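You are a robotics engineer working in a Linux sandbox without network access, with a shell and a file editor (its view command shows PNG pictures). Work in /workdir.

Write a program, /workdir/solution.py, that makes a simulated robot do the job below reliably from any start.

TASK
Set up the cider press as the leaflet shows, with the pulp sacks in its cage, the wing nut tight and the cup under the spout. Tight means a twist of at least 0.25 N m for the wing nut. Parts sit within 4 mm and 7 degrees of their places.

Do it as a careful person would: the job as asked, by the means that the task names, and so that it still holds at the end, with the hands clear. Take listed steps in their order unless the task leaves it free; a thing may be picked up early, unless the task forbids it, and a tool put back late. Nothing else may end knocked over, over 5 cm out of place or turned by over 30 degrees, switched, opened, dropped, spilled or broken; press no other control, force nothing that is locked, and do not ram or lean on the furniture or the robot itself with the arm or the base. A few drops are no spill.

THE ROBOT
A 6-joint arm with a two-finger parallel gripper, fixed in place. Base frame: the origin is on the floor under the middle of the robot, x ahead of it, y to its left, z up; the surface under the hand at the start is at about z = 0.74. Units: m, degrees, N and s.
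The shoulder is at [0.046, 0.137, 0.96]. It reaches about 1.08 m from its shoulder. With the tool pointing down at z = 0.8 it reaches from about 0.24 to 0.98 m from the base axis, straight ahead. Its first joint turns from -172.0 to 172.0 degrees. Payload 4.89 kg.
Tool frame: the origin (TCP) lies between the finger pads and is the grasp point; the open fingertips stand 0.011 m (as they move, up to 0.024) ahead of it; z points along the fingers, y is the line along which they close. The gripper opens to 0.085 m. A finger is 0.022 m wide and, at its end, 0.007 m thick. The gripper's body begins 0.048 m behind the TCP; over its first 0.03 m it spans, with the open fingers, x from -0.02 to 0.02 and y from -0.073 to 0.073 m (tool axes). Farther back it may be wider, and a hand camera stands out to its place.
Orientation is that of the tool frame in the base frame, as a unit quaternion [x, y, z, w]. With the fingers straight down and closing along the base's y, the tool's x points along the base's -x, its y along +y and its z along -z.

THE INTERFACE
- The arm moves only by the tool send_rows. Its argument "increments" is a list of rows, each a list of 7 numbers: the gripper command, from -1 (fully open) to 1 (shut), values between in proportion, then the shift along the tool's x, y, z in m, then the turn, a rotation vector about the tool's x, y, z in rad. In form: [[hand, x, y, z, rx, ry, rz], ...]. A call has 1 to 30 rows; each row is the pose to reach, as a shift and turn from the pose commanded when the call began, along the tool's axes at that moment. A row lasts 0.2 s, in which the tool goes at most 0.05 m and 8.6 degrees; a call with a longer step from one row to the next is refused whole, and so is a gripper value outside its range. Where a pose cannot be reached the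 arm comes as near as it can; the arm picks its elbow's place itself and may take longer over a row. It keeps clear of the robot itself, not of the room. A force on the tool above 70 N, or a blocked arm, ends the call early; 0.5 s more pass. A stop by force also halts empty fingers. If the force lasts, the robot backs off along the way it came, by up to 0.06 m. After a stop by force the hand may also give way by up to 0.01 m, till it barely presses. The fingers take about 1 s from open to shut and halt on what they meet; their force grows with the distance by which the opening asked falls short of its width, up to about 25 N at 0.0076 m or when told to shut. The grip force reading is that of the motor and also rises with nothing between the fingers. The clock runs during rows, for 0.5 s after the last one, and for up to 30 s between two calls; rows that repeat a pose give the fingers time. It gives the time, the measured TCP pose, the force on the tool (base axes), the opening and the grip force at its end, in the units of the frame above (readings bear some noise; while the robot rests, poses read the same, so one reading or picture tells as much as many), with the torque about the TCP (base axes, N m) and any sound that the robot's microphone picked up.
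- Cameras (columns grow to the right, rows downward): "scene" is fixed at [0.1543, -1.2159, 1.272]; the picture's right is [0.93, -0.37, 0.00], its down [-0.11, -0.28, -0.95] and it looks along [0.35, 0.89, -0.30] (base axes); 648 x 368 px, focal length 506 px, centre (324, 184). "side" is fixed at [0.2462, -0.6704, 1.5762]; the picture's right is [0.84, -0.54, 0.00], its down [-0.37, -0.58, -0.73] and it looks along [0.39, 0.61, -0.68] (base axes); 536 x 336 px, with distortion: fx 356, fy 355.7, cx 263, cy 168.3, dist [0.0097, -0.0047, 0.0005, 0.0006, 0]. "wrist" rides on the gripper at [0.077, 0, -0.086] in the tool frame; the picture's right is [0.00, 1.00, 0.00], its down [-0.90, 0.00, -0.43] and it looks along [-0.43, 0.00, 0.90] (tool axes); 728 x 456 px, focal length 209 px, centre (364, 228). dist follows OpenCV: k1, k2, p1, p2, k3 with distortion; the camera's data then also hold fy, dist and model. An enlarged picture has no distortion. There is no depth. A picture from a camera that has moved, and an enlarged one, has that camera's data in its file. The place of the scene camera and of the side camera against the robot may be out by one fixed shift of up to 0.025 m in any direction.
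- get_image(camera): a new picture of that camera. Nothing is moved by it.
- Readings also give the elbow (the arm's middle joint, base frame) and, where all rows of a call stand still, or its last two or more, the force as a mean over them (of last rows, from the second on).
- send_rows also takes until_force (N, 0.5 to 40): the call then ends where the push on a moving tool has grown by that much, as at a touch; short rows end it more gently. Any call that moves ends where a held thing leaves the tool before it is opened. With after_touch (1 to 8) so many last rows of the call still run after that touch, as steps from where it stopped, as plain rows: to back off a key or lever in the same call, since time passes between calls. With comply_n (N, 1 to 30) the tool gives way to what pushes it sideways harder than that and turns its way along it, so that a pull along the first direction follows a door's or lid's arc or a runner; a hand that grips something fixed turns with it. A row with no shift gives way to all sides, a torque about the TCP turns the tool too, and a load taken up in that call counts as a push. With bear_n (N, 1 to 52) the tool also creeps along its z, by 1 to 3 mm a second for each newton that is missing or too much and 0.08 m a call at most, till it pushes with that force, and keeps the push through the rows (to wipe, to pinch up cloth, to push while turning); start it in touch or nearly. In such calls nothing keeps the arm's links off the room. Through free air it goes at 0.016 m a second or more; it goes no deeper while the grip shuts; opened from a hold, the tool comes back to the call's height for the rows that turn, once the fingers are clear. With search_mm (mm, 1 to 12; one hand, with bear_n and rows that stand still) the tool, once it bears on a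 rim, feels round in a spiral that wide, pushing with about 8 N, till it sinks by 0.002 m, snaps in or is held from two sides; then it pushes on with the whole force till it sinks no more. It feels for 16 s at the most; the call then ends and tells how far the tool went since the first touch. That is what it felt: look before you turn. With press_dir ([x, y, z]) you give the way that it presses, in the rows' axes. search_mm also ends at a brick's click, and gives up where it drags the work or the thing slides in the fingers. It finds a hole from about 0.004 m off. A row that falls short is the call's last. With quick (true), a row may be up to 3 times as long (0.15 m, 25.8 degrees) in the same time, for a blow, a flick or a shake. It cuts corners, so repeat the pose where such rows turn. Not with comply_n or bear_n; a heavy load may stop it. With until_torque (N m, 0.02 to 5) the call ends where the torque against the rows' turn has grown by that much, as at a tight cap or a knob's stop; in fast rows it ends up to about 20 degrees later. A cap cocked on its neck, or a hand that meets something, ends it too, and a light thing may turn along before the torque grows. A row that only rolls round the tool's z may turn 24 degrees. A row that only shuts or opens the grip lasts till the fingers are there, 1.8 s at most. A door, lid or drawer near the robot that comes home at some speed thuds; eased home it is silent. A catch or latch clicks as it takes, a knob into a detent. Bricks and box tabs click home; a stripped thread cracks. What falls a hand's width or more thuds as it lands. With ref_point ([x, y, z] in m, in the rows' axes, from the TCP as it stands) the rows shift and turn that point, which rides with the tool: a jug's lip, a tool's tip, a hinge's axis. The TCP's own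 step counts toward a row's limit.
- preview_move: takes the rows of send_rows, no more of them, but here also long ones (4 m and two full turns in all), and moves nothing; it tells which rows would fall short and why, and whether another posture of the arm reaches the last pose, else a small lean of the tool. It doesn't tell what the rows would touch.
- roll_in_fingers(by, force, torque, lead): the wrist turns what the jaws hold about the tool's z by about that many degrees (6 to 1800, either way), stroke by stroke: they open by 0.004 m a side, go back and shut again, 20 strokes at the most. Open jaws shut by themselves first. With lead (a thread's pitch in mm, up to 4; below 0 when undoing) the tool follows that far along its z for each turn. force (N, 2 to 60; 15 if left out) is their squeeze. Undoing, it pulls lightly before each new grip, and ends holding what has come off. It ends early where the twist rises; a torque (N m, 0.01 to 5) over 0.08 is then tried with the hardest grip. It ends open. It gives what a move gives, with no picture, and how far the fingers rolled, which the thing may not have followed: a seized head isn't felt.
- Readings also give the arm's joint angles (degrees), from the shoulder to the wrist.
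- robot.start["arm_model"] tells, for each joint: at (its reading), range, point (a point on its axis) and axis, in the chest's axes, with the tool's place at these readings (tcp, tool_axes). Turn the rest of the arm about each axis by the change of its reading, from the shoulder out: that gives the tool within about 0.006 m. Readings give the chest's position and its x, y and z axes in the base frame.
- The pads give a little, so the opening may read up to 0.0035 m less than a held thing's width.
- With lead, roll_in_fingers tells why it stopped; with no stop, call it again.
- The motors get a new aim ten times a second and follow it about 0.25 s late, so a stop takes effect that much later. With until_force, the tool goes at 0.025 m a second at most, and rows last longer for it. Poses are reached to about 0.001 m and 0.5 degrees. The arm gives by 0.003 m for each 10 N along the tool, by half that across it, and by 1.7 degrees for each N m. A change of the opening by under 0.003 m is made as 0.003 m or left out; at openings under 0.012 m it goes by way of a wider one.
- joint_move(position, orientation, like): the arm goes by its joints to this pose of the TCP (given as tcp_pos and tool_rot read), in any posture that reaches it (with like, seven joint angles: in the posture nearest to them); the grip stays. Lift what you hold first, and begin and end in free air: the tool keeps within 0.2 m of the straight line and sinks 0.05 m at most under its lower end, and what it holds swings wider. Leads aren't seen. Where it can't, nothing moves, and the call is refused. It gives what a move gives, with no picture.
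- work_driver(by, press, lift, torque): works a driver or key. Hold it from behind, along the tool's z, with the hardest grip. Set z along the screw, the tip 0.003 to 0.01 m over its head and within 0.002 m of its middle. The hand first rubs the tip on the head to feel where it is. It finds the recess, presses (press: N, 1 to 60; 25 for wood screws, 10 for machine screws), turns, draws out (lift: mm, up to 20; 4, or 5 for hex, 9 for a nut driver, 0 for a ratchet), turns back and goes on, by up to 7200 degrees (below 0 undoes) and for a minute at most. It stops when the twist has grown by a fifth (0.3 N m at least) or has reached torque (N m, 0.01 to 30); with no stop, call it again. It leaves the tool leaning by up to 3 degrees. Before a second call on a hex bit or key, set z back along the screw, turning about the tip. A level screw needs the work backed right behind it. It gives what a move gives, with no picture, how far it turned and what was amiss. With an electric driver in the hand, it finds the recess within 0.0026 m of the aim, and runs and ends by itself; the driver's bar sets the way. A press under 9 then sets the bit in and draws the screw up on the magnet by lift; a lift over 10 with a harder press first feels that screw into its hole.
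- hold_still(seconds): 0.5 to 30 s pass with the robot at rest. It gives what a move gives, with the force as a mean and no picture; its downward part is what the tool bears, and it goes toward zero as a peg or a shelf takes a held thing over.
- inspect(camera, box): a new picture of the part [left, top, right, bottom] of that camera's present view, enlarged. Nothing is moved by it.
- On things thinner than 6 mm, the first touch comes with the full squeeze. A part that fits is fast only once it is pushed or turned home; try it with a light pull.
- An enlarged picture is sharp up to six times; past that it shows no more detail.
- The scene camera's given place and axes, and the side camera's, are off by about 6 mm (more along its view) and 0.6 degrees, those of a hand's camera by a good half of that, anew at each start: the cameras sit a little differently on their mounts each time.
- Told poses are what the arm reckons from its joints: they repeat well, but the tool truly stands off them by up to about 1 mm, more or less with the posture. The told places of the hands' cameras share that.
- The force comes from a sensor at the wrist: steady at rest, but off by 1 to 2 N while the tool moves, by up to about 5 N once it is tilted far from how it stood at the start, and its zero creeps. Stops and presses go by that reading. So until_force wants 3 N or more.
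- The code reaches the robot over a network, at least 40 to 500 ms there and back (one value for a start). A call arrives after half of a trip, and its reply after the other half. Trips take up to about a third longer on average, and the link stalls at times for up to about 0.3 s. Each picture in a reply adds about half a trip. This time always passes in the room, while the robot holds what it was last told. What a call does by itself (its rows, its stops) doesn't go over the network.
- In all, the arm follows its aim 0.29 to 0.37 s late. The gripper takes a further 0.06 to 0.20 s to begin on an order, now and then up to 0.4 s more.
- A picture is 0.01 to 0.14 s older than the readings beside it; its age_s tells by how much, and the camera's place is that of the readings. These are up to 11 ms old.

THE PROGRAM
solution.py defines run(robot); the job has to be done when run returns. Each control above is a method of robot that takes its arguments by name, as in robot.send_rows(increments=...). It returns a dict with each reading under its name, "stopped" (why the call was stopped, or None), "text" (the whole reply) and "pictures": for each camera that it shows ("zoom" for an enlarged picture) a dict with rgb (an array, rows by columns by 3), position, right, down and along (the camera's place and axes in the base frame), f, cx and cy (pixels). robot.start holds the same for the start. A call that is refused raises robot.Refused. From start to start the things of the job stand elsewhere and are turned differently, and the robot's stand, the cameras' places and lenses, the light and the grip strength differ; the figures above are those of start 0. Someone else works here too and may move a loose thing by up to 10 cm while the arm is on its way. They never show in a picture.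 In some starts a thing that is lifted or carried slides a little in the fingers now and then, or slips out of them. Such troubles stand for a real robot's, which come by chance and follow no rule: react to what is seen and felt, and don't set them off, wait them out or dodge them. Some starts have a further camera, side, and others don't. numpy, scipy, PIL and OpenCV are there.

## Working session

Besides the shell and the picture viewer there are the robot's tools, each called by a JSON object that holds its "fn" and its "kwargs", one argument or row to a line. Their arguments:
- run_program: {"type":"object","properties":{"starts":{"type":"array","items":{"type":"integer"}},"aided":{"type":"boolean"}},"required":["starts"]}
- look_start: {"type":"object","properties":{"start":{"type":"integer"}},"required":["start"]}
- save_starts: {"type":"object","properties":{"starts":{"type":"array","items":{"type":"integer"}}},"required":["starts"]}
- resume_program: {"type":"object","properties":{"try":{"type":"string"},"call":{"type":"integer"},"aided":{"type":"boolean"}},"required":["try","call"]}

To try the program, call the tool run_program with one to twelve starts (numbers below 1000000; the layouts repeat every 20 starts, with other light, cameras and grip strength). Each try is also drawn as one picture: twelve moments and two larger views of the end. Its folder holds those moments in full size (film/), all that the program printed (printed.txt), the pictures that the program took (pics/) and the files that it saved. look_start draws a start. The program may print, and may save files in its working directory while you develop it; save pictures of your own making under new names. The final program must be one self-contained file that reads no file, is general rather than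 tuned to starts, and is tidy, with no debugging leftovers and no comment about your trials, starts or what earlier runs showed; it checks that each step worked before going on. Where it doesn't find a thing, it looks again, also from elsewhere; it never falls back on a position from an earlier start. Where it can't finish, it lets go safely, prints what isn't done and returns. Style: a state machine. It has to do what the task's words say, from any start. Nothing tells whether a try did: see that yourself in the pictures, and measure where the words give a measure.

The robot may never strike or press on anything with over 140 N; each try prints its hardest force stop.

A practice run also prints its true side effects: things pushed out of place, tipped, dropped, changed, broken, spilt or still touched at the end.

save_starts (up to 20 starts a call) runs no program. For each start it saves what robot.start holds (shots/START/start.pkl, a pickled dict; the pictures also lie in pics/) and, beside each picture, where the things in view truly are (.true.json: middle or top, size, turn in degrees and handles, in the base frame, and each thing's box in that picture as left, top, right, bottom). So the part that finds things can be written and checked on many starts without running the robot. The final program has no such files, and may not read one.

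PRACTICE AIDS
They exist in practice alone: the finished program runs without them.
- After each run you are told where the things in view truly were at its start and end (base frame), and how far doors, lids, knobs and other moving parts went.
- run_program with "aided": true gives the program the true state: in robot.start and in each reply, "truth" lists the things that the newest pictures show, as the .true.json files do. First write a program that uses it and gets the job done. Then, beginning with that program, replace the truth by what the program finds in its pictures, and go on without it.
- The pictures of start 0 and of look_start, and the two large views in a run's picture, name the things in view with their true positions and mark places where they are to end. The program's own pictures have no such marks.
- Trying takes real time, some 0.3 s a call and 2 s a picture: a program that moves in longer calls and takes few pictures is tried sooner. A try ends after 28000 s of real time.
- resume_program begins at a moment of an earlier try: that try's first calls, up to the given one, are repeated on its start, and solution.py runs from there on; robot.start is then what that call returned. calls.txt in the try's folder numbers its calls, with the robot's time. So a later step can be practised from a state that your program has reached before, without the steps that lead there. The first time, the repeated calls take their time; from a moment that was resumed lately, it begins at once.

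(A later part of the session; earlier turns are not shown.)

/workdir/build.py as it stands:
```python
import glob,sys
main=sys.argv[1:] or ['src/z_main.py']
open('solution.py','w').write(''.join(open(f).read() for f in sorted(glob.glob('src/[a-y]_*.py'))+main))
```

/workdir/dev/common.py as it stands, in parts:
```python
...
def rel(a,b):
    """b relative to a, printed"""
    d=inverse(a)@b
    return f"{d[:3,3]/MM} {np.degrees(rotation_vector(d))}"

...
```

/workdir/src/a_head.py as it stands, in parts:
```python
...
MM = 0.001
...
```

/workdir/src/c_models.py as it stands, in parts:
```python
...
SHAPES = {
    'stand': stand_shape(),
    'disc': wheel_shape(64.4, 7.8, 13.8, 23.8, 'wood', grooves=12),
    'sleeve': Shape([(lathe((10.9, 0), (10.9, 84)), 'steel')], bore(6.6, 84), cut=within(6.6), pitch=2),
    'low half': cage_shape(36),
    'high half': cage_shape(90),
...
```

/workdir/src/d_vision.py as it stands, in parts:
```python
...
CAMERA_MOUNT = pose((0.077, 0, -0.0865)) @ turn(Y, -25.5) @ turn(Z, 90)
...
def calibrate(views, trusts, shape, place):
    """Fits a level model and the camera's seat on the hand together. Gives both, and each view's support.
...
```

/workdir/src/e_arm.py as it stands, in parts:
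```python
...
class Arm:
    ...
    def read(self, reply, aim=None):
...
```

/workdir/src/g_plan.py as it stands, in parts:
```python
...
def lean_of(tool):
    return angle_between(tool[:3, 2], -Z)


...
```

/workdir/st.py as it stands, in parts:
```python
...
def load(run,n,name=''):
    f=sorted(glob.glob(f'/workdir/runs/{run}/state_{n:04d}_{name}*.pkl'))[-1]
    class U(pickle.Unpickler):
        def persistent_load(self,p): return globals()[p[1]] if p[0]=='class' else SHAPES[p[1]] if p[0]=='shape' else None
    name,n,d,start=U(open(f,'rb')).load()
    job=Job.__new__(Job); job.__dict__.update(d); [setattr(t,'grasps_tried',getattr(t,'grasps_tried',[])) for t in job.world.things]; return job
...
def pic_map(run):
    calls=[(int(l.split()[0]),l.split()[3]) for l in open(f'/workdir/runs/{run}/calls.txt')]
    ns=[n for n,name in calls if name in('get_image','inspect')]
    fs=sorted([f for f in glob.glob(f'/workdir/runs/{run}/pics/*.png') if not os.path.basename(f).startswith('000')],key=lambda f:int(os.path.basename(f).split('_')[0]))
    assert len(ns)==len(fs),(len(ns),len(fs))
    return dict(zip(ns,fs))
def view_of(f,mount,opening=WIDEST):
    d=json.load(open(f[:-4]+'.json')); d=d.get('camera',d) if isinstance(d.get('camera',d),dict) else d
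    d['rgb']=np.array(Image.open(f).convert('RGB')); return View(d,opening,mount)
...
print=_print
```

```bash
cd /workdir; sed -n 260,640p src/z_main.py
```

```text
            stand = spot_stand([arm.picture()], box((0.4, 1), (y - 0.45, y + 0.45), (table,)), table)
            if stand is not None:
                break
        else:
            raise Trouble('the stand is not to be seen')
        self.planner = Planner(World(stand), arm.kinematics)
        points = apply(stand, box((-0.17, 0.11), (-0.11, 0.11), (0, 0.25)))
        views = self.looks(points, 0.35, ((35, 80, 90), (38, 0, 0), (30, -70, -90), (20, 40, 0), (20, -40, 0)), 3)
        trusts = [0.05] * len(views)
        stand, arm.mount, _ = calibrate(views, trusts, SHAPES['stand'], stand)
        for roll in (-135, -45, 45, 135):
            if self.go(arm.kinematics.rolled(apply(stand, (0, 0, SPINDLE_TIP + 0.04)), -Z, roll)):
                views.append(arm.picture(points))
                trusts.append(0.4)
        stand, arm.mount, supports = calibrate(views, trusts, SHAPES['stand'], stand)
        if np.mean(supports) < 0.25 or min(supports) < max(supports) / (2 + self.step.troubles):
            raise Trouble('the pictures do not agree on where the stand is')
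        self.world = World(stand)
        self.planner = Planner(self.world, arm.kinematics)
        return self.survey

    def survey(self):
        """Looks over the mats on both sides of the stand."""
        world = self.world
        right, left = (self.look_over(patch) for patch in world.patches())
        if not world.of_kind('mats'):
            world.furnish(spot_mats(right + left, world.bench))
        self.renew([Sweep(views, patch, world.table) for views, patch in zip((right, left), world.patches())])
        return self.next_step

    def search(self):
        """Looks for a part round the place where it was last known, and then on the whole table."""
        if self.part in self.world.things:
            self.world.things.remove(self.part)
        known = len(self.world.loose())
        patch = box((-0.2, 0.2), (-0.18, 0.18), (0,)) + np.r_[self.part.middle[:2], self.world.table]
        self.renew([Sweep(self.look_over(patch), patch, self.world.table)])
        self.step.troubles += 1
        return self.next_step if len(self.world.loose()) > known else self.survey

    def next_step(self):
        done = {thing.step for thing in self.world.things}
        if self.world.of_kind('nut') and not self.world.loose('nut') and not self.nut_tight:
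            return self.tighten
        waiting = [step for step in self.steps if step not in done]
        if not waiting:
            return self.withdraw
        self.step = self.errand = waiting[0]
        parts = self.world.loose(self.step.kind)
        if not parts:
            self.step.troubles += 1
            return self.survey
        self.part = min(parts, key=lambda part: (self.step.miss(self.world, part) > 25, part.tries, part.fallen))
        return self.locate

    def locate(self):
        """Looks closely at the part, which is gone, or still to be moved, or down at its seat."""
        part, step, world = self.part, self.step, self.world
        self.arm.asked_opening, self.banned = WIDEST, []
        expected_down = self.errand is step and step.is_down(world, part)
        self.views = self.look_closely([part] + self.neighbours() * int(expected_down))
        if expected_down:
            part.place = step.guess(world, part, self.views)
        bars = {'least': FAINT, 'least_paint': GLARE} if expected_down else {}
        if not self.confirm(part, self.views, reaches=(8, 4, 2, 1), **bars):
            part.tries += 1
            return self.locate if expected_down and part.tries < 3 else self.search
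        if part.kind == 'sack' and part.fallen:
            part.place = right_way_up(self.views, part.place)
        if self.errand is step and step.is_down(world, part):
            return self.check
        step.troubles += expected_down
        return self.plan

    def neighbours(self):
        """The seated parts that setting this one down may have shifted."""
        return [thing for thing in self.world.of_kind(*JOSTLED.get(self.part.kind, ())) if thing.step]

    def check(self):
        """Accepts a part that sits well in its seat. One that does not is set right, and so are its neighbours."""
        part, step = self.part, self.step
        self.track_stand(self.views, 0.48)
        if self.wants_correction(part, step):
            if part.kind == 'sack':
                return self.nudge
            self.banned = [grasp for grasp in grasps_of(part.kind) if grasp.skews]
            if self.planner.transfer(part, step, self.banned):
                return self.plan
        for other in self.neighbours():
            if self.wants_correction(other, other.step):
                other.step = None
        part.step = step
        return self.next_step

    # States: moving a part

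    def errands(self):
        """The errand at hand, and the detours that may lead up to it. A fallen part is always stood up first."""
        if self.errand is not self.step or not self.part.fallen:
            yield self.errand
        if self.errand is self.step:
            yield (parking := Parking(self.world, self.part))
            if self.part.fallen:
                yield Shifting(self.planner, self.part, parking)

    def choose(self):
        """The first errand for which there is a free grasp, with that grasp and its goal; or None."""
        for errand in self.errands():
            if choice := self.planner.transfer(self.part, errand, self.banned):
                return errand, *choice
        return None

    def hindrance(self):
        """A loose thing that keeps the fingers from the part, or None."""
        world, things, blocker = self.world, self.world.things, None
        others = [thing for thing in world.loose() + world.of_kind('cloth')
                  if thing is not self.part and thing.kind != 'pin']
        others.sort(key=lambda other: other.shape.distance(apply(inverse(other.place), self.part.corners)).min())
        others = [other for other in others[:4]
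                  if other.kind == 'cloth' or self.planner.transfer(other, Parking(world, other, elsewhere=True))]
        for count, other in enumerate(others[:3], 1):
            world.things = [thing for thing in things if thing not in others[:count]]
            if self.choose():
                blocker = other
                break
        world.things = things
        return blocker

    def plan(self):
        """Chooses a grasp. A part that none can seat is set down afresh, or a neighbour makes room for it."""
        part, world = self.part, self.world
        if part.kind == 'sleeve' and part.fallen and not self.planner.transfer(part, Parking(world, part)):
            part.place = twisted(part.place, np.r_[0, 0, 0, 0, 0, np.pi], part.middle)  # Either end may be its top.
        if choice := self.choose():
            self.step.troubles += choice[0] is not self.errand
            self.errand, self.grasp, self.goal = choice
            return self.take
        part.tries += 1
        if part.tries > 1 and (other := self.hindrance()):
            self.step.troubles += 1
            if other.kind == 'cloth':  # It is soft, so the fingers may feel their way past it.
                world.things.remove(other)
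            else:
                self.part, self.errand = other, Parking(world, other, elsewhere=True)
            return self.locate
        raise Trouble('there is no free grasp')

    def take(self):
        arm, part = self.arm, self.part
        arm.asked_opening = self.grasp.opening(SPARE_TO_TAKE)
        tool = part.place @ self.grasp.tool
        if not self.go(shift(z=part.corners[:, 2].max() + 0.05 - tool[2, 3]) @ tool):
            self.banned.append(self.grasp)
            return self.plan
        part.grasps_tried.append(self.grasp)
        view, before = arm.picture(surroundings(part)), part.place
        still_there = self.confirm(part, [view], FAINT, least_paint=GLARE,
                                   prior=stiffness((5, 5, 0.7), (1, 1, 5), before[:3, :3]))
        if not still_there or np.linalg.norm(part.middle - apply(before, part.shape.middle)) > 4 * MM:
            raise Trouble('the part has been moved')
        part.place = before
        is_down = self.errand is self.step and self.step.is_down(self.world, part)
        if not is_down:
            self.confirm(part, self.views + [view], FAINT, reaches=(3, 1.5))
        tool = part.place @ self.grasp.tool
        self.follow([shift(z=arm.aim[2, 3] - 0.015 - tool[2, 3]) @ tool])
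        if self.feel(straight(arm.aim, tool, 3 * MM), until_force=5):
            if arm.tool[2, 3] > tool[2, 3] + 3 * MM:
                raise Trouble('the hand has met something')
            self.follow([shift(z=MM) @ arm.aim])
        arm.set_opening(0)
        if abs(arm.opening - self.grasp.width) > 6 * MM:
            raise Trouble('the fingers have not closed on the part')
        self.load, self.origin, self.taken_at = (part, self.grasp), part.place, tool
        if is_down:
            self.goal = min(self.step.seats(self.world), key=lambda seat: gap_between(seat, part.place)[1])
            return self.slide
        if not self.rise() or not self.measure_hold():
            self.let_go()
            raise Trouble('the part does not come up as it should')
        return self.carry

    def entry(self):
        """The tool's pose over the goal where the part is still well clear of everything."""
        place = shift(*self.errand.aside * self.world.stand.place[:3, 0]) @ self.goal
        height = 0.2
        while height > 0.025 and self.world.clearance(self.part.shape, shift(z=height - 0.004) @ place,
                                                      [self.part]) > 10 * MM:
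            height -= 0.004
        return shift(z=height) @ place @ self.grasp.tool

    def choose_goal(self):
        """Takes the goal nearest to the one planned that is still free for the part as it is held now."""
        goals = self.errand.goals(self.planner, self.grasp)
        for goal in sorted(goals, key=lambda goal: np.dot(gap_between(goal, self.goal), (1000, 1))):
            tool = goal @ self.grasp.tool
            if self.planner.stop_cost(tool, self.part, self.grasp, self.errand.spare, least=0.1 * MM) < np.inf:
                self.goal = goal
                return
        raise Trouble('the hand has no room to set the part down')

    def carry(self):
        self.choose_goal()
        if not self.go(self.entry()):
            raise Trouble('there is no free way')
        if not self.measure_hold() and self.errand is self.step:
            raise Trouble('the part sits oddly in the fingers')
        if self.errand is self.step and not self.stand_in_place():
            raise Trouble('the stand has been moved')
        return self.set_down

    def set_down(self):
        self.choose_goal()
        entry = self.entry()
        if max(np.divide(gap_between(self.arm.tool, entry), (30 * MM, 14))) > 1:
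            self.step.troubles += 1
            return self.carry
        for thing in self.world.things:
            thing.corrections = 0
        self.follow([entry], until_force=6)
        self.ease_in(shift(*self.errand.aside * self.world.stand.place[:3, 0]) @ self.goal @ self.grasp.tool)
        return self.slide if self.errand.aside else self.release

    def slide(self):
        """Moves a part that stands close to its goal onto it, barely lifted."""
        tool, lifted = self.goal @ self.grasp.tool, shift(z=1.5 * MM) @ self.arm.aim
        over = shift(z=lifted[2, 3] - tool[2, 3]) @ tool
        self.feel([lifted], until_force=8)
        self.feel(straight(lifted, over, 1.5 * MM, 1), until_force=4)
        self.lower(shift(z=-4 * MM) @ self.arm.aim)
        return self.release

    def release(self):
        arm, errand = self.arm, self.errand
        self.part.place, self.load = errand.landing(self.world, self.goal), None
        arm.set_opening(self.grasp.opening(errand.spare))
        arm.follow(errand.retreat(arm.aim))
        self.follow([shift(z=0.03) @ arm.aim], until_force=8)
        return self.locate if errand is self.step else self.recheck_stand

    def nudge(self):
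        """Works a sack to its seat with the shut fingers pressed on its top.

        A straight pull across the sack would only tip it, so the fingers sway along it, less and less, as they go.
        """
        arm, sack, seat = self.arm, self.part, self.step.seats(self.world)[0]
        offset, yaw = self.step.error(self.world, sack)
        arm.asked_opening = 0
        touch = shift(43 * MM, 0, sack.shape.bounds[1, 2] + fingertip_reach(0))
        tools = [sack.place @ touch @ turn(Z, flip) @ TOOL_DOWN for flip in (0, 180)]
        tool = min(tools, key=self.planner.reach_cost)
        if not self.go(shift(z=0.035) @ tool):
            raise Trouble('there is no free way')
        if self.lower(shift(z=-5 * MM) @ tool) > 10 * MM:
            raise Trouble('the hand has met something')
        arm.send([arm.aim] * 8, bear_n=10)
        drag = -offset[:2] - (np.clip(offset[0], -1.2 * MM, 1.2 * MM), 0)
        start, correction = arm.aim, np.r_[seat[:3, :2] @ drag, 0, 0, -1.7 * np.radians(yaw)]
        shares = np.linspace(0, 1, 60)
        sways = np.interp(shares, (0, 0.6, 1), (5 * MM, 5 * MM, 0)) * np.sin(12 * np.pi * shares)
        self.feel([shift(*sway * seat[:3, 1]) @ twisted(start, min(1, 2.5 * share) * correction, start[:3, 3])
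                   for share, sway in zip(shares, sways)], bear_n=10)
        self.follow([shift(z=height) @ arm.aim for height in (4 * MM, 0.035)])
        return self.locate

    # States: the nut

    def tighten(self):
        """One stroke: takes the nut's hub between its wings and turns it as far as the wrist goes, or till it bears."""
        arm, kinematics, nut = self.arm, self.arm.kinematics, self.world.of_kind('nut')[0]
        self.strokes += 1
        if self.strokes > MOST_STROKES:
            return self.give_up
        grip = shift(z=5 * MM + fingertip_reach(31.6 * MM)) @ turn(Z, 90) @ TOOL_DOWN

        def start():
            level = shift(*nut.place[:3, 3]) @ turn(Z, yaw_of(nut.place)) @ grip
            return kinematics.rolled(level[:3, 3], -Z, wrapped(kinematics.roll(level) + 65, 180) - 65)

        arm.asked_opening, hover = 46 * MM, shift(z=36 * MM) @ start()
        if gap_between(arm.aim, hover)[0] < 10 * MM:
            self.follow(kinematics.between(arm.aim, hover))
        elif not self.go(hover):
            raise Trouble('there is no free way')
        view = arm.picture(surroundings(nut, 10 * MM))
        lags = range(-15, 165 if self.step.troubles else 45, 15)
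        place, score = max((recognition([view], 'nut', nut.place @ turn(Z, lag), self.world.bodies(nut), GLARE,
                                        prior=stiffness((0.3, 0.3, 0.7), (0.3, 0.3, 10))) for lag in lags),
                           key=lambda match: match[1])
        if score < FAINT:
            raise Trouble('the nut is not as it was left')
        nut.place = place
        tool = start()
        self.follow(kinematics.between(arm.aim, shift(z=34 * MM) @ tool))
        self.follow(straight(arm.aim, tool, 4 * MM), until_force=5)
        idle = arm.torque[2]
        arm.set_opening(0)
        if abs(arm.opening - 31 * MM) > 5 * MM:
            raise Trouble('the fingers have not closed on the nut')
        tool, room = shift(*(arm.tool - tool)[:2, 3]) @ tool, 160 - kinematics.roll(tool)
        path = [shift(z=-NUT_PITCH * angle / 360) @ tool @ turn(Z, angle) for angle in np.arange(5, room, 5)]
        if self.feel(path, until_torque=0.12, until_force=12):
            self.nut_tight = self.draw_up(idle)
        turned = kinematics.roll(arm.tool) - kinematics.roll(tool)
        nut.place = (shift(*arm.tool[:2, 3], nut.place[2, 3] - NUT_PITCH * turned / 360)
                     @ turn(Z, yaw_of(nut.place) - turned))
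        arm.set_opening(46 * MM)
        self.follow([shift(z=36 * MM) @ arm.aim])
        return self.next_step

    def draw_up(self, idle):
        """Turns on in small steps, and tells whether the twist has come to what is wanted."""
        arm, twists = self.arm, [0.0]
        while arm.kinematics.roll(arm.aim) < 168 and len(twists) < 45 and np.linalg.norm(arm.force) < 15:
            self.feel([arm.aim @ turn(Z, 3 if twists[-1] < TIGHT else 0)] * 4)
            twists.append(arm.torque[2] - idle)
            if np.mean(twists[-3:]) >= TIGHT:
                return True
        return False

    # States: trouble, and the end

    def recover(self):
        """Backs out upward, and inward if the arm is stretched; then the stand is looked at again.

        A part that is carried is put aside first, or else back.
        """
        carried = self.load and not self.step.is_down(self.world, self.part)
        if carried and not isinstance(self.errand, PuttingBack) and self.rise():
            self.errand = Parking(self.world, self.part) if self.errand is self.step else PuttingBack(self.taken_at)
            self.goal = self.origin
            return self.carry
        self.let_go()
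        if not self.rise():
            return self.report
        if self.planner.reach_cost(shift(z=0.05) @ self.arm.aim) == np.inf:
            self.feel([shift(*-0.05 * unit(self.arm.aim[:3, 3] * (1, 1, 0))) @ self.arm.aim], until_force=6)
        return self.recheck_stand

    def recheck_stand(self):
        stand = self.world.stand
        self.arm.asked_opening = WIDEST
        views = self.looks(surroundings(stand, 0), 0.35, ((30, 70), (30, -70), (35, 0), (10, 0)), 2)
        if not self.track_stand(views, 0.25):
            place = spot_stand(views, box((-0.15, 0.15), (-0.15, 0.15), (0,)) + stand.middle, self.world.table)
            if place is None:
                raise Trouble('the stand is not to be seen')
            self.world.move_stand(place)
            self.track_stand(views, 0, exact=True)
        return self.next_step

    def withdraw(self):
        self.arm.asked_opening = WIDEST
        self.follow([self.planner.raised(self.arm.aim, WIDEST, self.world.table + 0.3)])
        return self.report

    def give_up(self):
        """Sets down whatever is held and lifts the hand clear."""
        if self.world:
            self.let_go()
            self.rise()
        return self.report

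    def report(self):
        seated = {thing.step: thing for thing in self.world.things} if self.world else {}
        undone = [f'the {step.name} is not in place' for step in self.steps
                  if step not in seated or step.kind not in ('pin', 'nut') and step.miss(self.world, seated[step]) > 1]
        if not self.nut_tight:
            undone.append('the wing nut is not tight')
        elif self.world.of_kind('nut')[0].place[2, 3] > self.world.table + NUT_SEAT + 4 * MM:
            undone.append('the wing nut binds above its seat')
        print('Not done: ' + '; '.join(undone) if undone else 'The press is set up.')


def run(robot):
    Job(robot).run()
```

```bash
cd /workdir; ls runs/039_start103 | head; cat runs/039_start103/printed.txt; ls runs/035_start83 | grep state | head -40; cat runs/039_start113/printed.txt; cat dev/common.py dev/log.py; cat b.sh mkresume.py
```

```text
calls.txt
film
film.png
pics
printed.txt
solution.py
left cage pin: the part has slipped out of the fingers
Not done: the right cage pin is not in place; the far pulp sack is not in place; the near pulp sack is not in place; the far plank is not in place; the near plank is not in place; the left block is not in place; the right block is not in place; the thrust plate is not in place; the wing nut is not in place; the cup is not in place; the wing nut is not tight
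state_0000_find_stand.pkl
state_0025_survey.pkl
state_0043_locate.pkl
state_0058_carry.pkl
state_0070_locate.pkl
state_0078_locate.pkl
state_0093_carry.pkl
state_0104_locate.pkl
state_0111_locate.pkl
state_0125_carry.pkl
state_0141_locate.pkl
state_0148_locate.pkl
state_0162_carry.pkl
state_0178_locate.pkl
state_0185_locate.pkl
state_0199_carry.pkl
state_0210_locate.pkl
state_0217_locate.pkl
state_0231_carry.pkl
state_0243_locate.pkl
state_0250_locate.pkl
state_0256_locate.pkl
state_0262_locate.pkl
state_0277_carry.pkl
state_0289_locate.pkl
state_0296_nudge.pkl
state_0305_locate.pkl
state_0312_locate.pkl
state_0329_locate.pkl
state_0336_locate.pkl
state_0352_carry.pkl
state_0363_locate.pkl
state_0370_nudge.pkl
state_0379_locate.pkl
state_0386_nudge.pkl
state_0395_locate.pkl
state_0402_locate.pkl
state_0407_nudge.pkl
state_0415_locate.pkl
state_0422_locate.pkl
near pulp sack: the part has slipped out of the fingers
far plank: the part has been moved
left block: the hand has no room to set the part down
left block: the hand has no room to set the part down
left block: the hand has no room to set the part down
left block: the part has slipped out of the fingers
left block: the part has slipped out of the fingers
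left block: the hand has no room to set the part down
left block: the hand has no room to set the part down
left block: the hand has no room to set the part down
left block: the hand has no room to set the part down
right block: the hand has no room to set the part down
right block: the hand has no room to set the part down
The press is set up.


# ---- development only ----
import time, json, pickle, traceback
np.set_printoptions(precision=1, suppress=True, linewidth=200)
LOG = open('log.txt', 'w')
def log(*a):
    LOG.write(' '.join(map(str,a))+'\n'); LOG.flush()
TNAMES={'apple pulp sack':'sack','cage pin':'pin','cider cup':'cup','cider press stand':'stand','drain disc':'disc','half moon plank':'plank','high eyed cage half':'high half','low eyed cage half':'low half','pressing block':'block','spindle sleeve':'sleeve','thrust plate':'plate','wing nut':'nut'}
class Proxy:
    def __init__(self, robot):
        self._r=robot; self.start=robot.start; self.Refused=robot.Refused; self.n=0; self.truth=list(robot.start.get('truth') or []); self.last=[]; self.t=0
    def __getattr__(self, name):
        f=getattr(self._r,name)
        def call(**k):
            self.n+=1
            r=f(**k)
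            if r.get('truth'): self.last=r['truth']
            if name=='preview_move' and 'every row is in reach' not in r['text']: log(f">  preview#{self.n} of {len(k['increments'])}:",r['text'][:400].replace('\n',' | '))
            if 'tcp_pos' in r:
                self.t=r['t']
                o={a:b for a,b in k.items() if a!='increments'}
                extra=' '.join(l for l in r['text'].split('\n') if not any(l.startswith(p) for p in ('t:','tcp_pos','tool_rot','force','wrist_torque','finger_gap','gripper_force','joint','elbow','chest','truth')))
                log(f"  #{self.n} t{r['t']:.0f} {name[:4]}{len(k.get('increments',[]))} {o or ''} p{np.array(r['tcp_pos'])/MM} F{np.array(r['force'])} T{np.round(r['wrist_torque'],2).tolist()} gap{r['finger_gap']/MM:.1f} g{r['gripper_force']:.0f} {r['stopped'] or ''} {extra[:300]}")
            return r
        return call
def truth_guesses(x):
    n=TNAMES[x['name']]; s=SHAPES[n]; t=x['tilt']; out=[]
    if n=='sack' and t>45:
        Rs=[turn(Z,yaw)@b for b in (turn(Y,-90),turn(Y,90)) for yaw in range(0,180,15)]
    else:
        Rs=[turn(turn(Z,a)[:3,0],t if t>=3 else 0)@turn(Z,x['yaw']+90) for a in ([0] if t<3 else range(0,360,30))]
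    return n,[shift(*(np.array(x['centre'])-apply(R,s.middle)))@R for R in Rs]
def overlay(view,items):
    im=view.rgb[:,:,::-1].copy()
    for shape,place,col in items:
        i=shape.outline(apply(inverse(place),view.camera[:3,3]))
        px,_=view.project(apply(place,shape.points[i]))
        for p in px:
            if view.contains(p): cv2.circle(im,tuple((p+.5).astype(int).tolist()),1,col,-1)
    return im
def rel(a,b):
    """b relative to a, printed"""
    d=inverse(a)@b
    return f"{d[:3,3]/MM} {np.degrees(rotation_vector(d))}"

import io, base64, zlib
RESUME=None
class _P(pickle.Pickler):
    def persistent_id(self,o):
        if isinstance(o,type) and globals().get(o.__name__) is o and o.__module__==Thing.__module__: return ('class',o.__name__)
        if isinstance(o,Shape): return ('shape',[k for k,v in SHAPES.items() if v is o][0])
        if isinstance(o,Proxy): return ('robot',)
        if isinstance(o,View): return ('view',)
def save_state(job,name):
    d=dict(job.__dict__); d['views']=[]
    d={k:v for k,v in d.items() if not callable(v)}
    st=job.robot.start; w=st['pictures']['wrist']
    _P(open(f'state_{job.robot.n:04d}_{name}.pkl','wb')).dump((name,job.robot.n,d,{'pictures':{'wrist':dict(f=w['f'],cx=w['cx'],cy=w['cy'],rgb=np.zeros(w['rgb'].shape[:2]+(0,)))},'truth':job.robot.truth}))
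def load_state(cls,robot):
    class U(pickle.Unpickler):
        def persistent_load(self,p):
            return globals()[p[1]] if p[0]=='class' else SHAPES[p[1]] if p[0]=='shape' else robot if p[0]=='robot' else None
    blob=RESUME[min(RESUME,key=lambda k:abs(k[0]-robot.start['t'])+100*np.linalg.norm(np.subtract(k[1:],np.array(robot.start['tcp_pos']))))]
    name,n,d,start=U(io.BytesIO(zlib.decompress(base64.b64decode(blob)))).load(); robot.t=robot.start['t']
    [setattr(t,"grasps_tried",getattr(t,"grasps_tried",[])) for t in d["world"].things]
    robot.start=start; robot.truth=start['truth']; robot.n=n
    job=cls.__new__(cls); job.__dict__.update(d)
    return job,getattr(job,name)
def nearest_truth(robot,kind,middle):
    tr=[x for x in robot.last if TNAMES.get(x['name'])==kind]
    return min(tr,key=lambda x:np.linalg.norm(x['centre']-middle)) if tr else None
def vs_truth(robot,thing):
    x=nearest_truth(robot,thing.kind,thing.middle)
    return f"| truth d{(thing.middle-x['centre'])/MM} yaw {wrapped(yaw_of(thing.place)-x['yaw']-90,360/SYMMETRY[thing.kind]):.0f} tilt {tilt_of(thing.place):.0f}/{x['tilt']}" if x else ''
_recognition=recognition
LAST=[]
def recognition(views,kind,place,others,*a,**o):
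    r=_recognition(views,kind,place,others,*a,**o); LAST.append((views,kind,r)); del LAST[:-2]
    return r
def snap(name,views,kind,place):
    cv2.imwrite(name,np.hstack([overlay(v,[(SHAPES[kind],place,(0,255,0))]) for v in views]))
class Dev(Job):
    STOP=None
    def confirm(self,thing,views,*a,**o):
        before=thing.place; ok=super().confirm(thing,views,*a,**o); place,sc=LAST[-1][2]
        log(f'>  fit#{self.robot.n} {thing.kind} x{len(views)} {sc:.2f} {"" if ok else "NO "}moved {(apply(place,thing.shape.middle)-apply(before,thing.shape.middle))/MM} {gap_between(before,place)[1]:.0f}deg',vs_truth(self.robot,thing))
        snap(f'fit_{self.robot.n:04d}_{len(views)}.jpg',views,thing.kind,place)
        return ok
    def renew(self,sweeps):
        old=list(self.world.things); super().renew(sweeps)
        self.robot.last=self.robot.last+self.robot.truth
        log('>  found',' '.join(f"{t.kind}{np.round(t.middle/MM).astype(int).tolist()}/{tilt_of(t.place):.0f}" for t in self.world.things if t not in old))
        for i,s in enumerate(sweeps): cv2.imwrite(f'scan_{self.robot.n:04d}_{i}.jpg',np.hstack([overlay(v,[(t.shape,t.place,(0,255,0)) for t in self.world.things if t.kind not in BULKY]) for v in s.views]))
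    def holds(self):
        before=self.grasp.tool; r=super().holds(); m=self.part.shape.middle; view=LAST[0][0][0]; txt=''
        for g,sc in r:
            txt+=f" {sc:.2f} {(apply(inverse(g.tool),m)-apply(inverse(before),m))/MM} {np.degrees(rotation_vector(inverse(g.tool)@before)).round()}"
        self.part.place=view.tool@inverse(before)
        log(f'>  hold#{self.robot.n}{txt} gap {self.arm.opening/MM:.1f} prior',vs_truth(self.robot,self.part))
        cv2.imwrite(f'hold_{self.robot.n:04d}.jpg',overlay(view,[(self.part.shape,view.tool@inverse(g.tool),c) for (g,_),c in zip(r,((0,255,0),(255,0,255)))]))
        return r
    def settle(self,thing,step):
        before=thing.place; ok=super().settle(thing,step)
        log(f'>  settle {thing.kind} {LAST[-2][2][1]:.2f} {LAST[-1][2][1]:.2f} error {step.error(self.world,thing)[0]/MM} {step.error(self.world,thing)[1]:.0f}',vs_truth(self.robot,thing))
        x=nearest_truth(self.robot,thing.kind,thing.middle); st=nearest_truth(self.robot,'stand',thing.middle) or ([x for x in self.robot.truth if 'stand' in x['name']]+[None])[0]
        if x and st:
            S=shift(*st['centre'][:2],.74)@turn(Z,st['yaw']+90)@shift(.0325); seat=S@step.seat
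            log(f">> {step.name}: miss {step.miss(self.world,thing):.2f} TRUE {(apply(inverse(S),x['centre'])/MM-apply(step.seat,thing.shape.middle)/MM).round(1)} yaw {0 if thing.kind in ROUND else wrapped(x['yaw']+90-yaw_of(seat),360/step.turns):.0f} tilt {x['tilt']} t{self.robot.t:.0f}")
        return ok
    def stand_in_place(self):
        global fit
        f=fit; keep=[]
        fit=lambda *a,**k:(keep.append(f(*a,**k)),keep[-1])[1]
        try: ok=super().stand_in_place()
        finally: fit=f
        log(f'>  stand {keep[0][1]:.2f}/{keep[1][1]:.2f} {rel(self.world.stand.place,keep[1][0])}')
        return ok
    def lower(self,tool):
        h=super().lower(tool); log(f'>  lower#{self.robot.n} {h/MM:.1f} F{self.arm.force}'); return h
    def survey(self):
        st=[x for x in self.robot.truth if 'stand' in x['name']]
        log('>  mount',rel(CAMERA_MOUNT,self.arm.mount),st and (apply(self.world.stand.place,(-.0325,0,0))-(*st[0]['centre'][:2],.74))/MM)
        return super().survey()
    def take(self):
        log(f'>  grasp lean {lean_of(self.part.place@self.grasp.tool):.0f}/{lean_of(self.goal@self.grasp.tool):.0f} at {self.grasp.tool[:3,3]/MM} {type(self.errand).__name__}')
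        return super().take()
    def attempt(self,state):
        log(f'== {state.__name__} {self.step.name} #{self.robot.n} t{self.robot.t:.0f}')
        if state.__name__ not in ('next_step','plan','take','set_down','report','check','slide','release'): save_state(self,state.__name__)
        if self.STOP==(state.__name__,self.step.kind): return None
        return super().attempt(state)
    def run(self,state=None):
        state=state or self.find_stand
        while state: state=self.attempt(state)
_print=print
def print(*a): log('>>!',*a); _print(*a)
def run(robot):
    job,state=load_state(Dev,Proxy(robot)) if RESUME else (Dev(Proxy(robot)),None)
    try: job.run(state)
    except Exception:
        log(traceback.format_exc()); print(job.step.name, traceback.format_exc()[-300:])
python3 build.py src/z_main.py dev/common.py dev/log.py "$@" && python3 -c "compile(open('solution.py').read(),'s','exec')"
# mkresume.py RUN:NNN[:state] ... [dev/extra.py]
import sys,glob,base64,zlib,subprocess,re
blobs={}
for spec in [a for a in sys.argv[1:] if not a.endswith('.py')]:
    run,n,*want=spec.split(':')
    f=[x for x in sorted(glob.glob(f'runs/{run}/state_{int(n):04d}_*.pkl')) if not want or x.endswith(want[0]+'.pkl')][-1]
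    rows=[m for m in (re.match(r'  #(\d+) t(\d+) .*? p\[([^]]*)\]',l) for l in open(f'runs/{run}/log.txt')) if m and int(m[1])<=int(n)]
    key=(float(rows[-1][2]),*[float(v)/1000 for v in rows[-1][3].split()]); print(f,key)
    blobs[key]=base64.b64encode(zlib.compress(open(f,'rb').read()))
open('/tmp/res.py','w').write(f"\nRESUME={blobs!r}\n")
subprocess.run(['python3','build.py','src/z_main.py','dev/common.py','dev/log.py']+[a for a in sys.argv[1:] if a.endswith('.py')]+['/tmp/res.py'])
```

```bash
cd /workdir; wc -l runs/039_start113/calls.txt; sed -n '560,720p' runs/039_start113/calls.txt | cut -c1-150 | awk '{printf "%s; ", $0} END {print ""}' | cut -c1-6000; ls runs | tail -40; for r in runs/03[5-8]*; do echo $r $(grep -c 'no room' $r/printed.txt); done
```

```text
1433 runs/039_start113/calls.txt
560 958.4 s preview_move; 561 961.6 s send_rows; 562 961.8 s inspect; 563 962.0 s preview_move; 564 964.8 s send_rows; 565 965.0 s inspect; 566 965.2 s preview_move; 567 969.0 s send_rows; 568 969.2 s inspect; 569 969.5 s preview_move; 570 971.1 s send_rows; 571 971.2 s inspect; 572 971.5 s preview_move; 573 973.7 s send_rows; 574 973.9 s inspect; 575 976.9 s preview_move; 576 981.3 s send_rows; 577 981.5 s inspect; 578 981.7 s preview_move; 579 984.8 s send_rows; 580 984.9 s inspect; 581 985.3 s preview_move; 582 987.5 s send_rows; 583 990.5 s send_rows; 584 990.7 s inspect; 585 991.9 s send_rows; 586 994.5 s send_rows; 587 996.3 s send_rows; 588 1002.2 s send_rows; 589 1002.3 s inspect; 590 1004.3 s send_rows; 591 1004.6 s inspect; 592 1004.9 s preview_move; 593 1007.1 s send_rows; 594 1008.4 s send_rows; 595 1009.5 s send_rows; 596 1009.6 s inspect; 597 1009.9 s inspect; 598 1011.1 s send_rows; 599 1012.1 s send_rows; 600 1018.9 s send_rows; 601 1021.5 s send_rows;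 602 1022.7 s send_rows; 603 1024.9 s send_rows; 604 1025.0 s preview_move; 605 1026.9 s send_rows; 606 1028.7 s send_rows; 607 1028.9 s inspect; 608 1029.2 s preview_move; 609 1032.0 s send_rows; 610 1032.1 s inspect; 611 1032.9 s preview_move; 612 1033.9 s send_rows; 613 1034.1 s inspect; 614 1034.3 s preview_move; 615 1037.1 s send_rows; 616 1037.3 s inspect; 617 1039.2 s preview_move; 618 1042.8 s send_rows; 619 1045.2 s send_rows; 620 1045.3 s inspect; 621 1046.5 s send_rows; 622 1048.5 s send_rows; 623 1049.9 s send_rows; 624 1050.9 s send_rows; 625 1052.2 s send_rows; 626 1053.8 s send_rows; 627 1055.5 s send_rows; 628 1057.5 s send_rows; 629 1057.7 s preview_move; 630 1059.6 s send_rows; 631 1064.0 s send_rows; 632 1064.2 s inspect; 633 1064.4 s preview_move; 634 1067.3 s send_rows; 635 1067.4 s inspect; 636 1068.1 s preview_move; 637 1069.1 s send_rows; 638 1072.0 s send_rows; 639 1072.2 s inspect; 640 1072.4 s preview_move; 641 1075.2 s send_rows; 642 1075.4 s inspect; 643 1075.8 s preview_move; 644 1082.3 s send_rows; 645 1083.7 s send_rows; 646 1086.7 s send_rows; 647 1086.9 s inspect; 648 1088.0 s send_rows; 649 1090.7 s send_rows; 650 1092.3 s send_rows; 651 1098.2 s send_rows; 652 1098.3 s inspect; 653 1100.3 s send_rows; 654 1100.4 s inspect; 655 1100.8 s preview_move; 656 1106.5 s send_rows; 657 1107.9 s send_rows; 658 1109.1 s send_rows; 659 1110.2 s send_rows; 660 1110.4 s inspect; 661 1110.7 s inspect; 662 1111.9 s send_rows; 663 1112.9 s send_rows; 664 1119.8 s send_rows; 665 1122.2 s send_rows; 666 1123.2 s send_rows; 667 1124.2 s send_rows; 668 1125.8 s send_rows; 669 1126.8 s send_rows; 670 1127.8 s send_rows; 671 1129.4 s send_rows; 672 1130.4 s send_rows; 673 1131.4 s send_rows; 674 1133.4 s send_rows; 675 1134.4 s send_rows; 676 1135.4 s send_rows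; 677 1137.2 s send_rows; 678 1138.2 s send_rows; 679 1139.2 s send_rows; 680 1141.0 s send_rows; 681 1142.2 s send_rows; 682 1144.2 s send_rows; 683 1144.4 s preview_move; 684 1146.3 s send_rows; 685 1148.2 s send_rows; 686 1148.4 s inspect; 687 1148.6 s preview_move; 688 1151.5 s send_rows; 689 1151.6 s inspect; 690 1152.4 s preview_move; 691 1152.6 s inspect; 692 1152.8 s preview_move; 693 1155.6 s send_rows; 694 1155.8 s inspect; 695 1156.5 s preview_move; 696 1158.6 s send_rows; 697 1160.7 s send_rows; 698 1160.8 s inspect; 699 1162.0 s send_rows; 700 1164.4 s send_rows; 701 1166.0 s send_rows; 702 1167.1 s send_rows; 703 1168.5 s send_rows; 704 1170.3 s send_rows; 705 1172.2 s send_rows; 706 1174.2 s send_rows; 707 1174.4 s preview_move; 708 1176.3 s send_rows; 709 1178.3 s send_rows; 710 1178.4 s inspect; 711 1178.7 s preview_move; 712 1181.5 s send_rows; 713 1181.8 s inspect; 714 1182.7 s preview_move; 715 1184.9 s send_rows; 716 1185.0 s inspect; 717 1185.3 s preview_move; 718 1188.3 s send_rows; 719 1188.5 s inspect; 720 1189.1 s preview_move; 
028_start79
029_start62
029_start64
030_start68
030_start71
031_start68
031_start71
032_start71
032_start72
032_start77
033_start72
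034_start72
035_start80
035_start83
035_start86
035_start94
036_start81
036_start85
036_start87
036_start89
036_start90
036_start93
037_start82
037_start90
037_start95
037_start96
037_start98
037_start99
038_start84
038_start88
038_start91
038_start96
038_start97
038_start98
039_start100
039_start103
039_start105
039_start109
039_start112
039_start113
runs/035_start80 0
runs/035_start83 0
runs/035_start86 0
runs/035_start94 0
runs/036_start81 0
runs/036_start85 0
runs/036_start87 0
runs/036_start89 0
runs/036_start90 0
runs/036_start93 0
runs/037_start82 0
runs/037_start90 0
runs/037_start95 0
runs/037_start96 0
runs/037_start98 0
runs/037_start99 0
runs/038_start84 0
runs/038_start88 0
runs/038_start91 0
runs/038_start96 0
runs/038_start97 0
runs/038_start98 0
```

```bash
cd /workdir; grep -n 'block' runs/036_start93/log.txt | head -40; awk '$4!="preview_move"{printf "%s:%s:%s ", $1,$2,substr($4,1,1)}' runs/039_start113/calls.txt | tr ' ' '\n' | awk -F: '$1>780' | tr '\n' ' ' | cut -c1-7000
```

```text
20:>  found disc[834, -190, 762]/0 plate[878, -462, 758]/14 high half[751, 341, 802]/0 low half[869, 342, 802]/1 plank[716, -379, 765]/1 plank[715, -212, 765]/2 sack[578, 178, 782]/9 sack[569, 397, 775]/1 nut[781, -330, 766]/4 cup[725, 176, 774]/0 block[635, -213, 765]/2 block[557, -350, 751]/3 pin[851, 160, 798]/2 holder[852, 161, 769]/0 pin[901, 160, 798]/2 holder[902, 161, 770]/0 sleeve[672, 244, 794]/0
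695:== locate left block #579 t1096
698:>  fit#585 block x2 0.53 moved [-0.1  0.6 -0.3] 1deg | truth d[ 1.  -0.1 -0.8] yaw 0 tilt 1/0
699:== plan left block #585 t1103
700:== take left block #585 t1103
704:>  fit#589 block x1 0.46 moved [-0.3 -0.4 -0.1] 1deg | truth d[ 0.7 -0.5 -0.9] yaw 0 tilt 1/0
705:>  fit#589 block x3 0.50 moved [-0.1 -0.   0.4] 0deg | truth d[ 0.9 -0.1 -0.4] yaw 0 tilt 1/0
711:== carry left block #594 t1122
717:== set_down left block #600 t1130
723:== release left block #604 t1142
726:== locate left block #606 t1146
730:>  fit#613 block x2 0.48 moved [-1.1 -0.3 -0.6] 1deg | truth d[ 0.7  0.  -0.9] yaw 1 tilt 0/0
731:== check left block #613 t1152
732:>  settle block 0.43 0.43 error [-1.2 -0.4 -0.2] 0 | truth d[ 0.5 -0.1 -0.6] yaw 1 tilt 0/0
733:>> left block: miss 0.33 TRUE [-1.5  0.6  0.1] yaw 0 tilt 0 t1152
734:== next_step left block #613 t1152
735:== locate right block #613 t1152
738:>  fit#619 block x2 0.42 moved [1.1 1.  0.3] 4deg | truth d[ 1.7 -0.4 -1.5] yaw 0 tilt 1/0
739:== plan right block #619 t1159
740:== take right block #619 t1159
744:>  fit#623 block x1 0.42 moved [ 0.1 -0.3  0.1] 1deg | truth d[ 1.8 -0.8 -1.5] yaw 1 tilt 1/0
745:>  fit#623 block x3 0.43 moved [-0.  -0.   0.3] 0deg | truth d[ 1.6 -0.5 -1.2] yaw 0 tilt 1/0
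751:== carry right block #628 t1178
756:== set_down right block #633 t1182
762:== release right block #637 t1194
765:== locate right block #639 t1197
769:>  fit#646 block x2 0.44 moved [-1.8 -0.4 -0.4] 1deg | truth d[ 0.2  0.1 -0.6] yaw 1 tilt 0/0
770:== check right block #646 t1204
771:>  settle block 0.44 0.44 error [-1.8 -0.4 -0.2] 0 | truth d[ 0.2  0.1 -0.5] yaw 1 tilt 0/0
772:>> right block: miss 0.48 TRUE [-1.5  0.4  0.1] yaw 0 tilt 0 t1204
773:>  settle block 0.40 0.40 error [-1.2 -0.3 -0.2] 0 | truth d[ 0.6  1.  -0.5] yaw 1 tilt 0/0
774:>> left block: miss 0.31 TRUE [-1.5 -0.4  0.1] yaw 0 tilt 0 t1204
775:== next_step right block #646 t1204
782:1300.2:s 783:1301.2:s 784:1301.4:i 786:1304.5:s 787:1304.6:i 789:1308.8:s 790:1312.0:s 791:1312.1:i 792:1313.3:s 793:1315.5:s 794:1317.1:s 795:1323.0:s 796:1323.1:i 798:1326.9:s 799:1328.1:s 800:1329.3:s 801:1329.5:i 802:1329.8:i 803:1331.1:s 805:1333.4:s 806:1336.8:s 807:1340.9:s 808:1342.4:s 809:1346.2:s 811:1350.6:s 812:1350.8:i 814:1355.0:s 815:1355.2:i 817:1357.9:s 818:1358.0:i 820:1361.5:s 821:1361.7:i 823:1364.2:s 824:1364.3:i 826:1368.9:s 827:1369.0:i 829:1371.3:s 830:1371.5:i 832:1374.1:s 833:1374.3:i 835:1380.7:s 836:1380.8:i 838:1384.1:s 839:1384.3:i 841:1386.5:s 842:1386.7:i 844:1390.0:s 845:1393.6:s 846:1393.8:i 847:1395.0:s 848:1397.2:s 849:1398.6:s 850:1404.8:s 851:1405.0:i 852:1406.4:s 853:1407.7:s 855:1410.4:s 856:1410.6:i 858:1414.7:s 859:1414.8:i 861:1418.6:s 862:1418.7:i 864:1421.2:s 865:1421.3:i 867:1423.2:s 868:1423.4:i 870:1427.9:s 871:1428.0:i 873:1430.3:s 874:1430.5:i 876:1433.2:s 877:1433.3:i 879:1440.0:s 880:1440.1:i 882:1442.6:s 883:1442.8:i 885:1444.9:s 886:1445.0:i 888:1450.0:s 889:1453.3:s 890:1453.4:i 891:1454.5:s 892:1456.8:s 893:1458.4:s 894:1464.2:s 895:1464.4:i 896:1466.4:s 897:1466.5:i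 899:1468.8:s 900:1473.6:s 901:1473.8:i 902:1474.9:s 903:1476.0:s 904:1480.7:s 905:1482.6:s 906:1484.6:s 908:1486.7:s 909:1491.6:s 910:1491.8:i 912:1495.8:s 913:1495.9:i 915:1499.1:s 916:1499.3:i 918:1501.7:s 919:1501.8:i 921:1503.7:s 922:1503.9:i 924:1508.8:s 925:1512.1:s 926:1512.2:i 927:1513.4:s 928:1515.6:s 929:1517.3:s 930:1523.1:s 931:1523.2:i 932:1525.2:s 933:1525.3:i 935:1527.4:s 936:1532.2:s 937:1532.3:i 938:1533.5:s 939:1534.5:s 940:1539.4:s 941:1540.6:s 942:1542.7:s 944:1544.8:s 945:1549.4:s 946:1549.5:i 948:1553.6:s 949:1553.8:i 951:1556.7:s 952:1557.7:s 953:1558.0:i 955:1561.1:s 956:1561.2:i 958:1563.5:s 959:1563.6:i 961:1568.4:s 962:1571.6:s 963:1571.7:i 964:1572.9:s 965:1575.1:s 966:1576.6:s 967:1582.4:s 968:1582.6:i 970:1586.4:s 971:1587.6:s 972:1588.8:s 973:1589.0:i 974:1589.2:i 975:1590.5:s 977:1592.8:s 978:1596.2:s 979:1601.0:s 980:1601.2:i 981:1602.3:s 982:1603.4:s 983:1608.3:s 984:1610.1:s 985:1612.2:s 987:1614.3:s 988:1618.6:s 989:1618.7:i 991:1622.8:s 992:1623.0:i 994:1625.9:s 995:1626.9:s 996:1627.1:i 998:1630.1:s 999:1630.3:i 1001:1632.5:s 1002:1632.7:i 1004:1637.4:s 1005:1640.7:s 1006:1640.8:i 1007:1642.0:s 1008:1644.2:s 1009:1645.7:s 1010:1651.5:s 1011:1651.7:i 1013:1655.5:s 1014:1656.7:s 1015:1657.8:s 1016:1658.0:i 1017:1658.3:i 1018:1659.6:s 1020:1661.8:s 1021:1665.2:s 1022:1670.0:s 1023:1670.2:i 1024:1671.4:s 1025:1672.4:s 1026:1677.2:s 1027:1678.5:s 1028:1680.5:s 1030:1681.9:s 1031:1686.1:s 1032:1686.2:i 1034:1690.3:s 1035:1690.5:i 1037:1693.4:s 1038:1694.5:s 1039:1694.6:i 1041:1697.7:s 1042:1697.8:i 1044:1700.1:s 1045:1700.2:i 1047:1705.7:s 1048:1709.0:s 1049:1709.2:i 1050:1710.5:s 1051:1712.5:s 1052:1714.0:s 1053:1719.8:s 1054:1719.9:i 1056:1723.9:s 1057:1725.1:s 1058:1726.3:s 1059:1726.5:i 1060:1726.8:i 1061:1728.0:s 1062:1729.0:s 1063:1735.8:s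 1064:1738.6:s 1065:1740.5:s 1066:1742.6:s 1068:1744.4:s 1069:1746.7:s 1070:1746.8:i 1072:1749.9:s 1073:1750.0:i 1075:1752.5:s 1076:1752.6:i 1078:1756.0:s 1079:1756.1:i 1081:1759.4:s 1082:1759.5:i 1084:1764.6:s 1085:1768.3:s 1086:1768.5:i 1087:1769.7:s 1088:1771.9:s 1089:1773.4:s 1090:1779.8:s 1091:1780.0:i 1092:1781.9:s 1093:1782.1:i 1095:1785.0:s 1096:1789.8:s 1097:1789.9:i 1098:1791.1:s 1099:1792.1:s 1100:1796.7:s 1101:1798.6:s 1102:1800.6:s 1104:1802.0:s 1105:1806.8:s 1106:1807.0:i 1108:1811.0:s 1109:1811.2:i 1111:1814.1:s 1112:1815.1:s 1113:1815.3:i 1115:1818.3:s 1116:1818.5:i 1118:1823.8:s 1119:1827.0:s 1120:1827.1:i 1121:1828.3:s 1122:1830.5:s 1123:1832.1:s 1124:1838.0:s 1125:1838.1:i 1126:1840.0:s 1127:1840.2:i 1129:1842.4:s 1130:1847.2:s 1131:1847.3:i 1132:1848.5:s 1133:1849.5:s 1134:1854.4:s 1135:1855.6:s 1136:1857.7:s 1138:1859.7:s 1139:1864.5:s 1140:1864.7:i 1142:1868.8:s 1143:1868.9:i 1145:1871.8:s 1146:1872.8:s 1147:1873.0:i 1149:1876.1:s 1150:1876.2:i 1152:1882.5:s 1153:1885.8:s 1154:1885.9:i 1155:1887.0:s 1156:1889.3:s 1157:1890.7:s 1158:1896.5:s 1159:1896.7:i 1161:1898.1:s 1162:1901.7:s 1163:1902.9:s 1164:1903.0:i 1165:1903.3:i 1166:1904.5:s 1167:1905.5:s 1168:1912.3:s 1169:1915.1:s 1170:1916.3:s 1171:1918.4:s 1173:1920.2:s 1174:1922.4:s 1175:1922.6:i 1177:1925.7:s 1178:1925.8:i 1180:1930.7:s 1181:1930.8:i 1183:1934.0:s 1184:1934.1:i 1186:1938.0:s 1187:1941.8:s 1188:1941.9:i 1189:1943.1:s 1190:1945.7:s 1191:1947.3:s 1192:1953.8:s 1193:1953.9:i 1194:1955.9:s 1195:1956.0:i 1197:1959.8:s 1198:1960.9:s 1199:1961.1:i 1200:1961.4:i 1201:1962.6:s 1202:1963.6:s 1203:1967.1:s 1204:1968.2:s 1205:1970.1:s 1206:1971.6:s 1207:1972.6:s 1208:1973.6:s 1209:1975.4:s 1210:1976.5:s 1211:1977.5:s 1212:1979.6:s 1213:1980.6:s 1214:1981.6:s 1215:1988.5:s 1216:1989.8:s 1217:1991.2:s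 1218:1993.2:s 1220:1995.1:s 1221:1997.1:s 1222:1997.2:i 1224:2000.4:s 1225:2000.6:i 1227:2003.4:s 1228:2003.5:i 1230:2007.5:s 1231:2007.7:i 1233:2012.9:s 1234:2015.8:s 1235:2016.0:i 1236:2017.1:s 1237:2020.6:s 1238:2022.0:s 1239:2027.8:s 1240:2027.9:i 1242:2031.8:s 1243:2032.8:s 1244:2033.0:i 1245:2033.2:i 1246:2034.4:s 1247:2036.3:s 1248:2041.4:s 1249:2042.6:s 1250:2044.6:s 1252:2047.7:s 1253:2047.9:i 1255:2050.9:s 1256:2051.1:i 1258:2056.2:s 1259:2056.3:i 1260:2057.5:s 1261:2060.2:s 1262:2061.8:s 1263:2068.6:s 1264:2075.0:s 1265:2076.7:s 1266:2077.8:s 1267:2083.2:s 1268:2084.6:s 1269:2084.8:i 1270:2085.9:s 1271:2088.6:s 1272:2090.2:s 1273:2097.4:s 1274:2099.4:s 1275:2101.3:s 1276:2102.3:s 1277:2107.7:s 1278:2109.2:s 1279:2109.3:i 1280:2110.5:s 1281:2113.1:s 1282:2114.5:s 1283:2121.4:s 1284:2123.4:s 1285:2124.8:s 1286:2125.8:s 1287:2131.2:s 1288:2132.7:s 1289:2132.8:i 1290:2134.0:s 1291:2136.6:s 1292:2138.1:s 1293:2144.9:s 1294:2146.9:s 1295:2148.6:s 1296:2149.6:s 1297:2155.0:s 1298:2156.7:s 1299:2156.8:i 1300:2158.0:s 1301:2160.6:s 1302:2162.2:s 1303:2169.1:s 1304:2171.1:s 1305:2172.5:s 1306:2173.5:s 1307:2179.0:s 1308:2180.4:s 1309:2180.5:i 1310:2181.7:s 1311:2184.4:s 1312:2186.0:s 1313:2192.9:s 1314:2194.9:s 1315:2196.6:s 1316:2197.6:s 1317:2203.1:s 1318:2204.5:s 1319:2204.8:i 1320:2205.9:s 1321:2208.5:s 1322:2210.0:s 1323:2218.8:s 1324:2220.8:s 1325:2222.0:s 1326:2223.0:s 1327:2228.6:s 1328:2230.0:s 1329:2230.2:i 1330:2231.3:s 1331:2233.9:s 1332:2235.6:s 1333:2246.8:s 1334:2248.8:s 1335:2250.2:s 1336:2251.3:s 1337:2256.7:s 1338:2258.1:s 1339:2258.3:i 1340:2259.5:s 1341:2262.1:s 1342:2263.7:s 1343:2270.6:s 1344:2272.6:s 1345:2274.1:s 1346:2275.1:s 1347:2280.5:s 1348:2281.9:s 1349:2282.1:i 1350:2283.3:s 1351:2285.9:s 1352:2287.5:s 1353:2294.4:s 1354:2296.4:s 1355:2297.8:s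 1356:2298.8:s 1357:2304.2:s 1358:2305.7:s 1359:2305.8:i 1360:2307.0:s 1361:2309.6:s 1362:2311.2:s 1363:2319.3:s 1364:2321.3:s 1365:2322.7:s 1366:2323.7:s 1367:2329.2:s 1368:2330.6:s 1369:2330.8:i 1370:2331.9:s 1371:2334.6:s 1372:2336.0:s 1373:2341.8:s 1374:2343.4:s 1375:2345.0:s 1376:2346.6:s 1377:2348.2:s 1378:2349.8:s 1379:2351.5:s 1380:2353.1:s 1381:2354.7:s 1382:2356.4:s 1383:2358.0:s 1384:2359.6:s 1385:2361.2:s 1386:2362.9:s 13
```

```bash
cd /workdir; export OMP_NUM_THREADS=1; cat > t113.py <<'E'
exec(open('st.py').read())
run='039_start113'; m=pic_map(run); ks=sorted(m); print(ks[:12])
job=load('036_start93',594,'carry')
views=[view_of(m[k],CAMERA_MOUNT) for k in ks[1:8]]
stand,mount,sup=calibrate(views,[.05]*3+[.4]*4,SHAPES['stand'],job.world.stand.place); print(sup, rel(job.world.stand.place,stand))
pickle.dump((stand,mount),open('/tmp/c113.pkl','wb'))
print('planned',job.grasp.tool[:3,3]/MM, lean_of(job.grasp.tool))
ims=[]
for k in (796,801,895,897,968,973,1011,1016,1054,1059):
    v=view_of(m[k],mount,0.024)
    ims.append(cv2.resize(v.rgb[:,:,::-1],(364,228)))
cv2.imwrite('v/a.png',np.vstack([np.hstack(ims[:4]),np.hstack(ims[4:8])]))
E
timeout 300 python3 t113.py
```

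```text
[3, 5, 8, 11, 14, 18, 21, 24, 27, 30, 33, 36]
[np.float64(0.16240377483445836), np.float64(0.49016748225571916), np.float64(0.4802801821672178), np.float64(0.6776182942311169), np.float64(0.5430041565010425), np.float64(0.47071360716546534), np.float64(0.43632622092869117)] [-1.3 -1.6 -2.1] [-0.3  0.1  0. ]
planned [22.8 -0.3 43.3] 9.385724548185673
```

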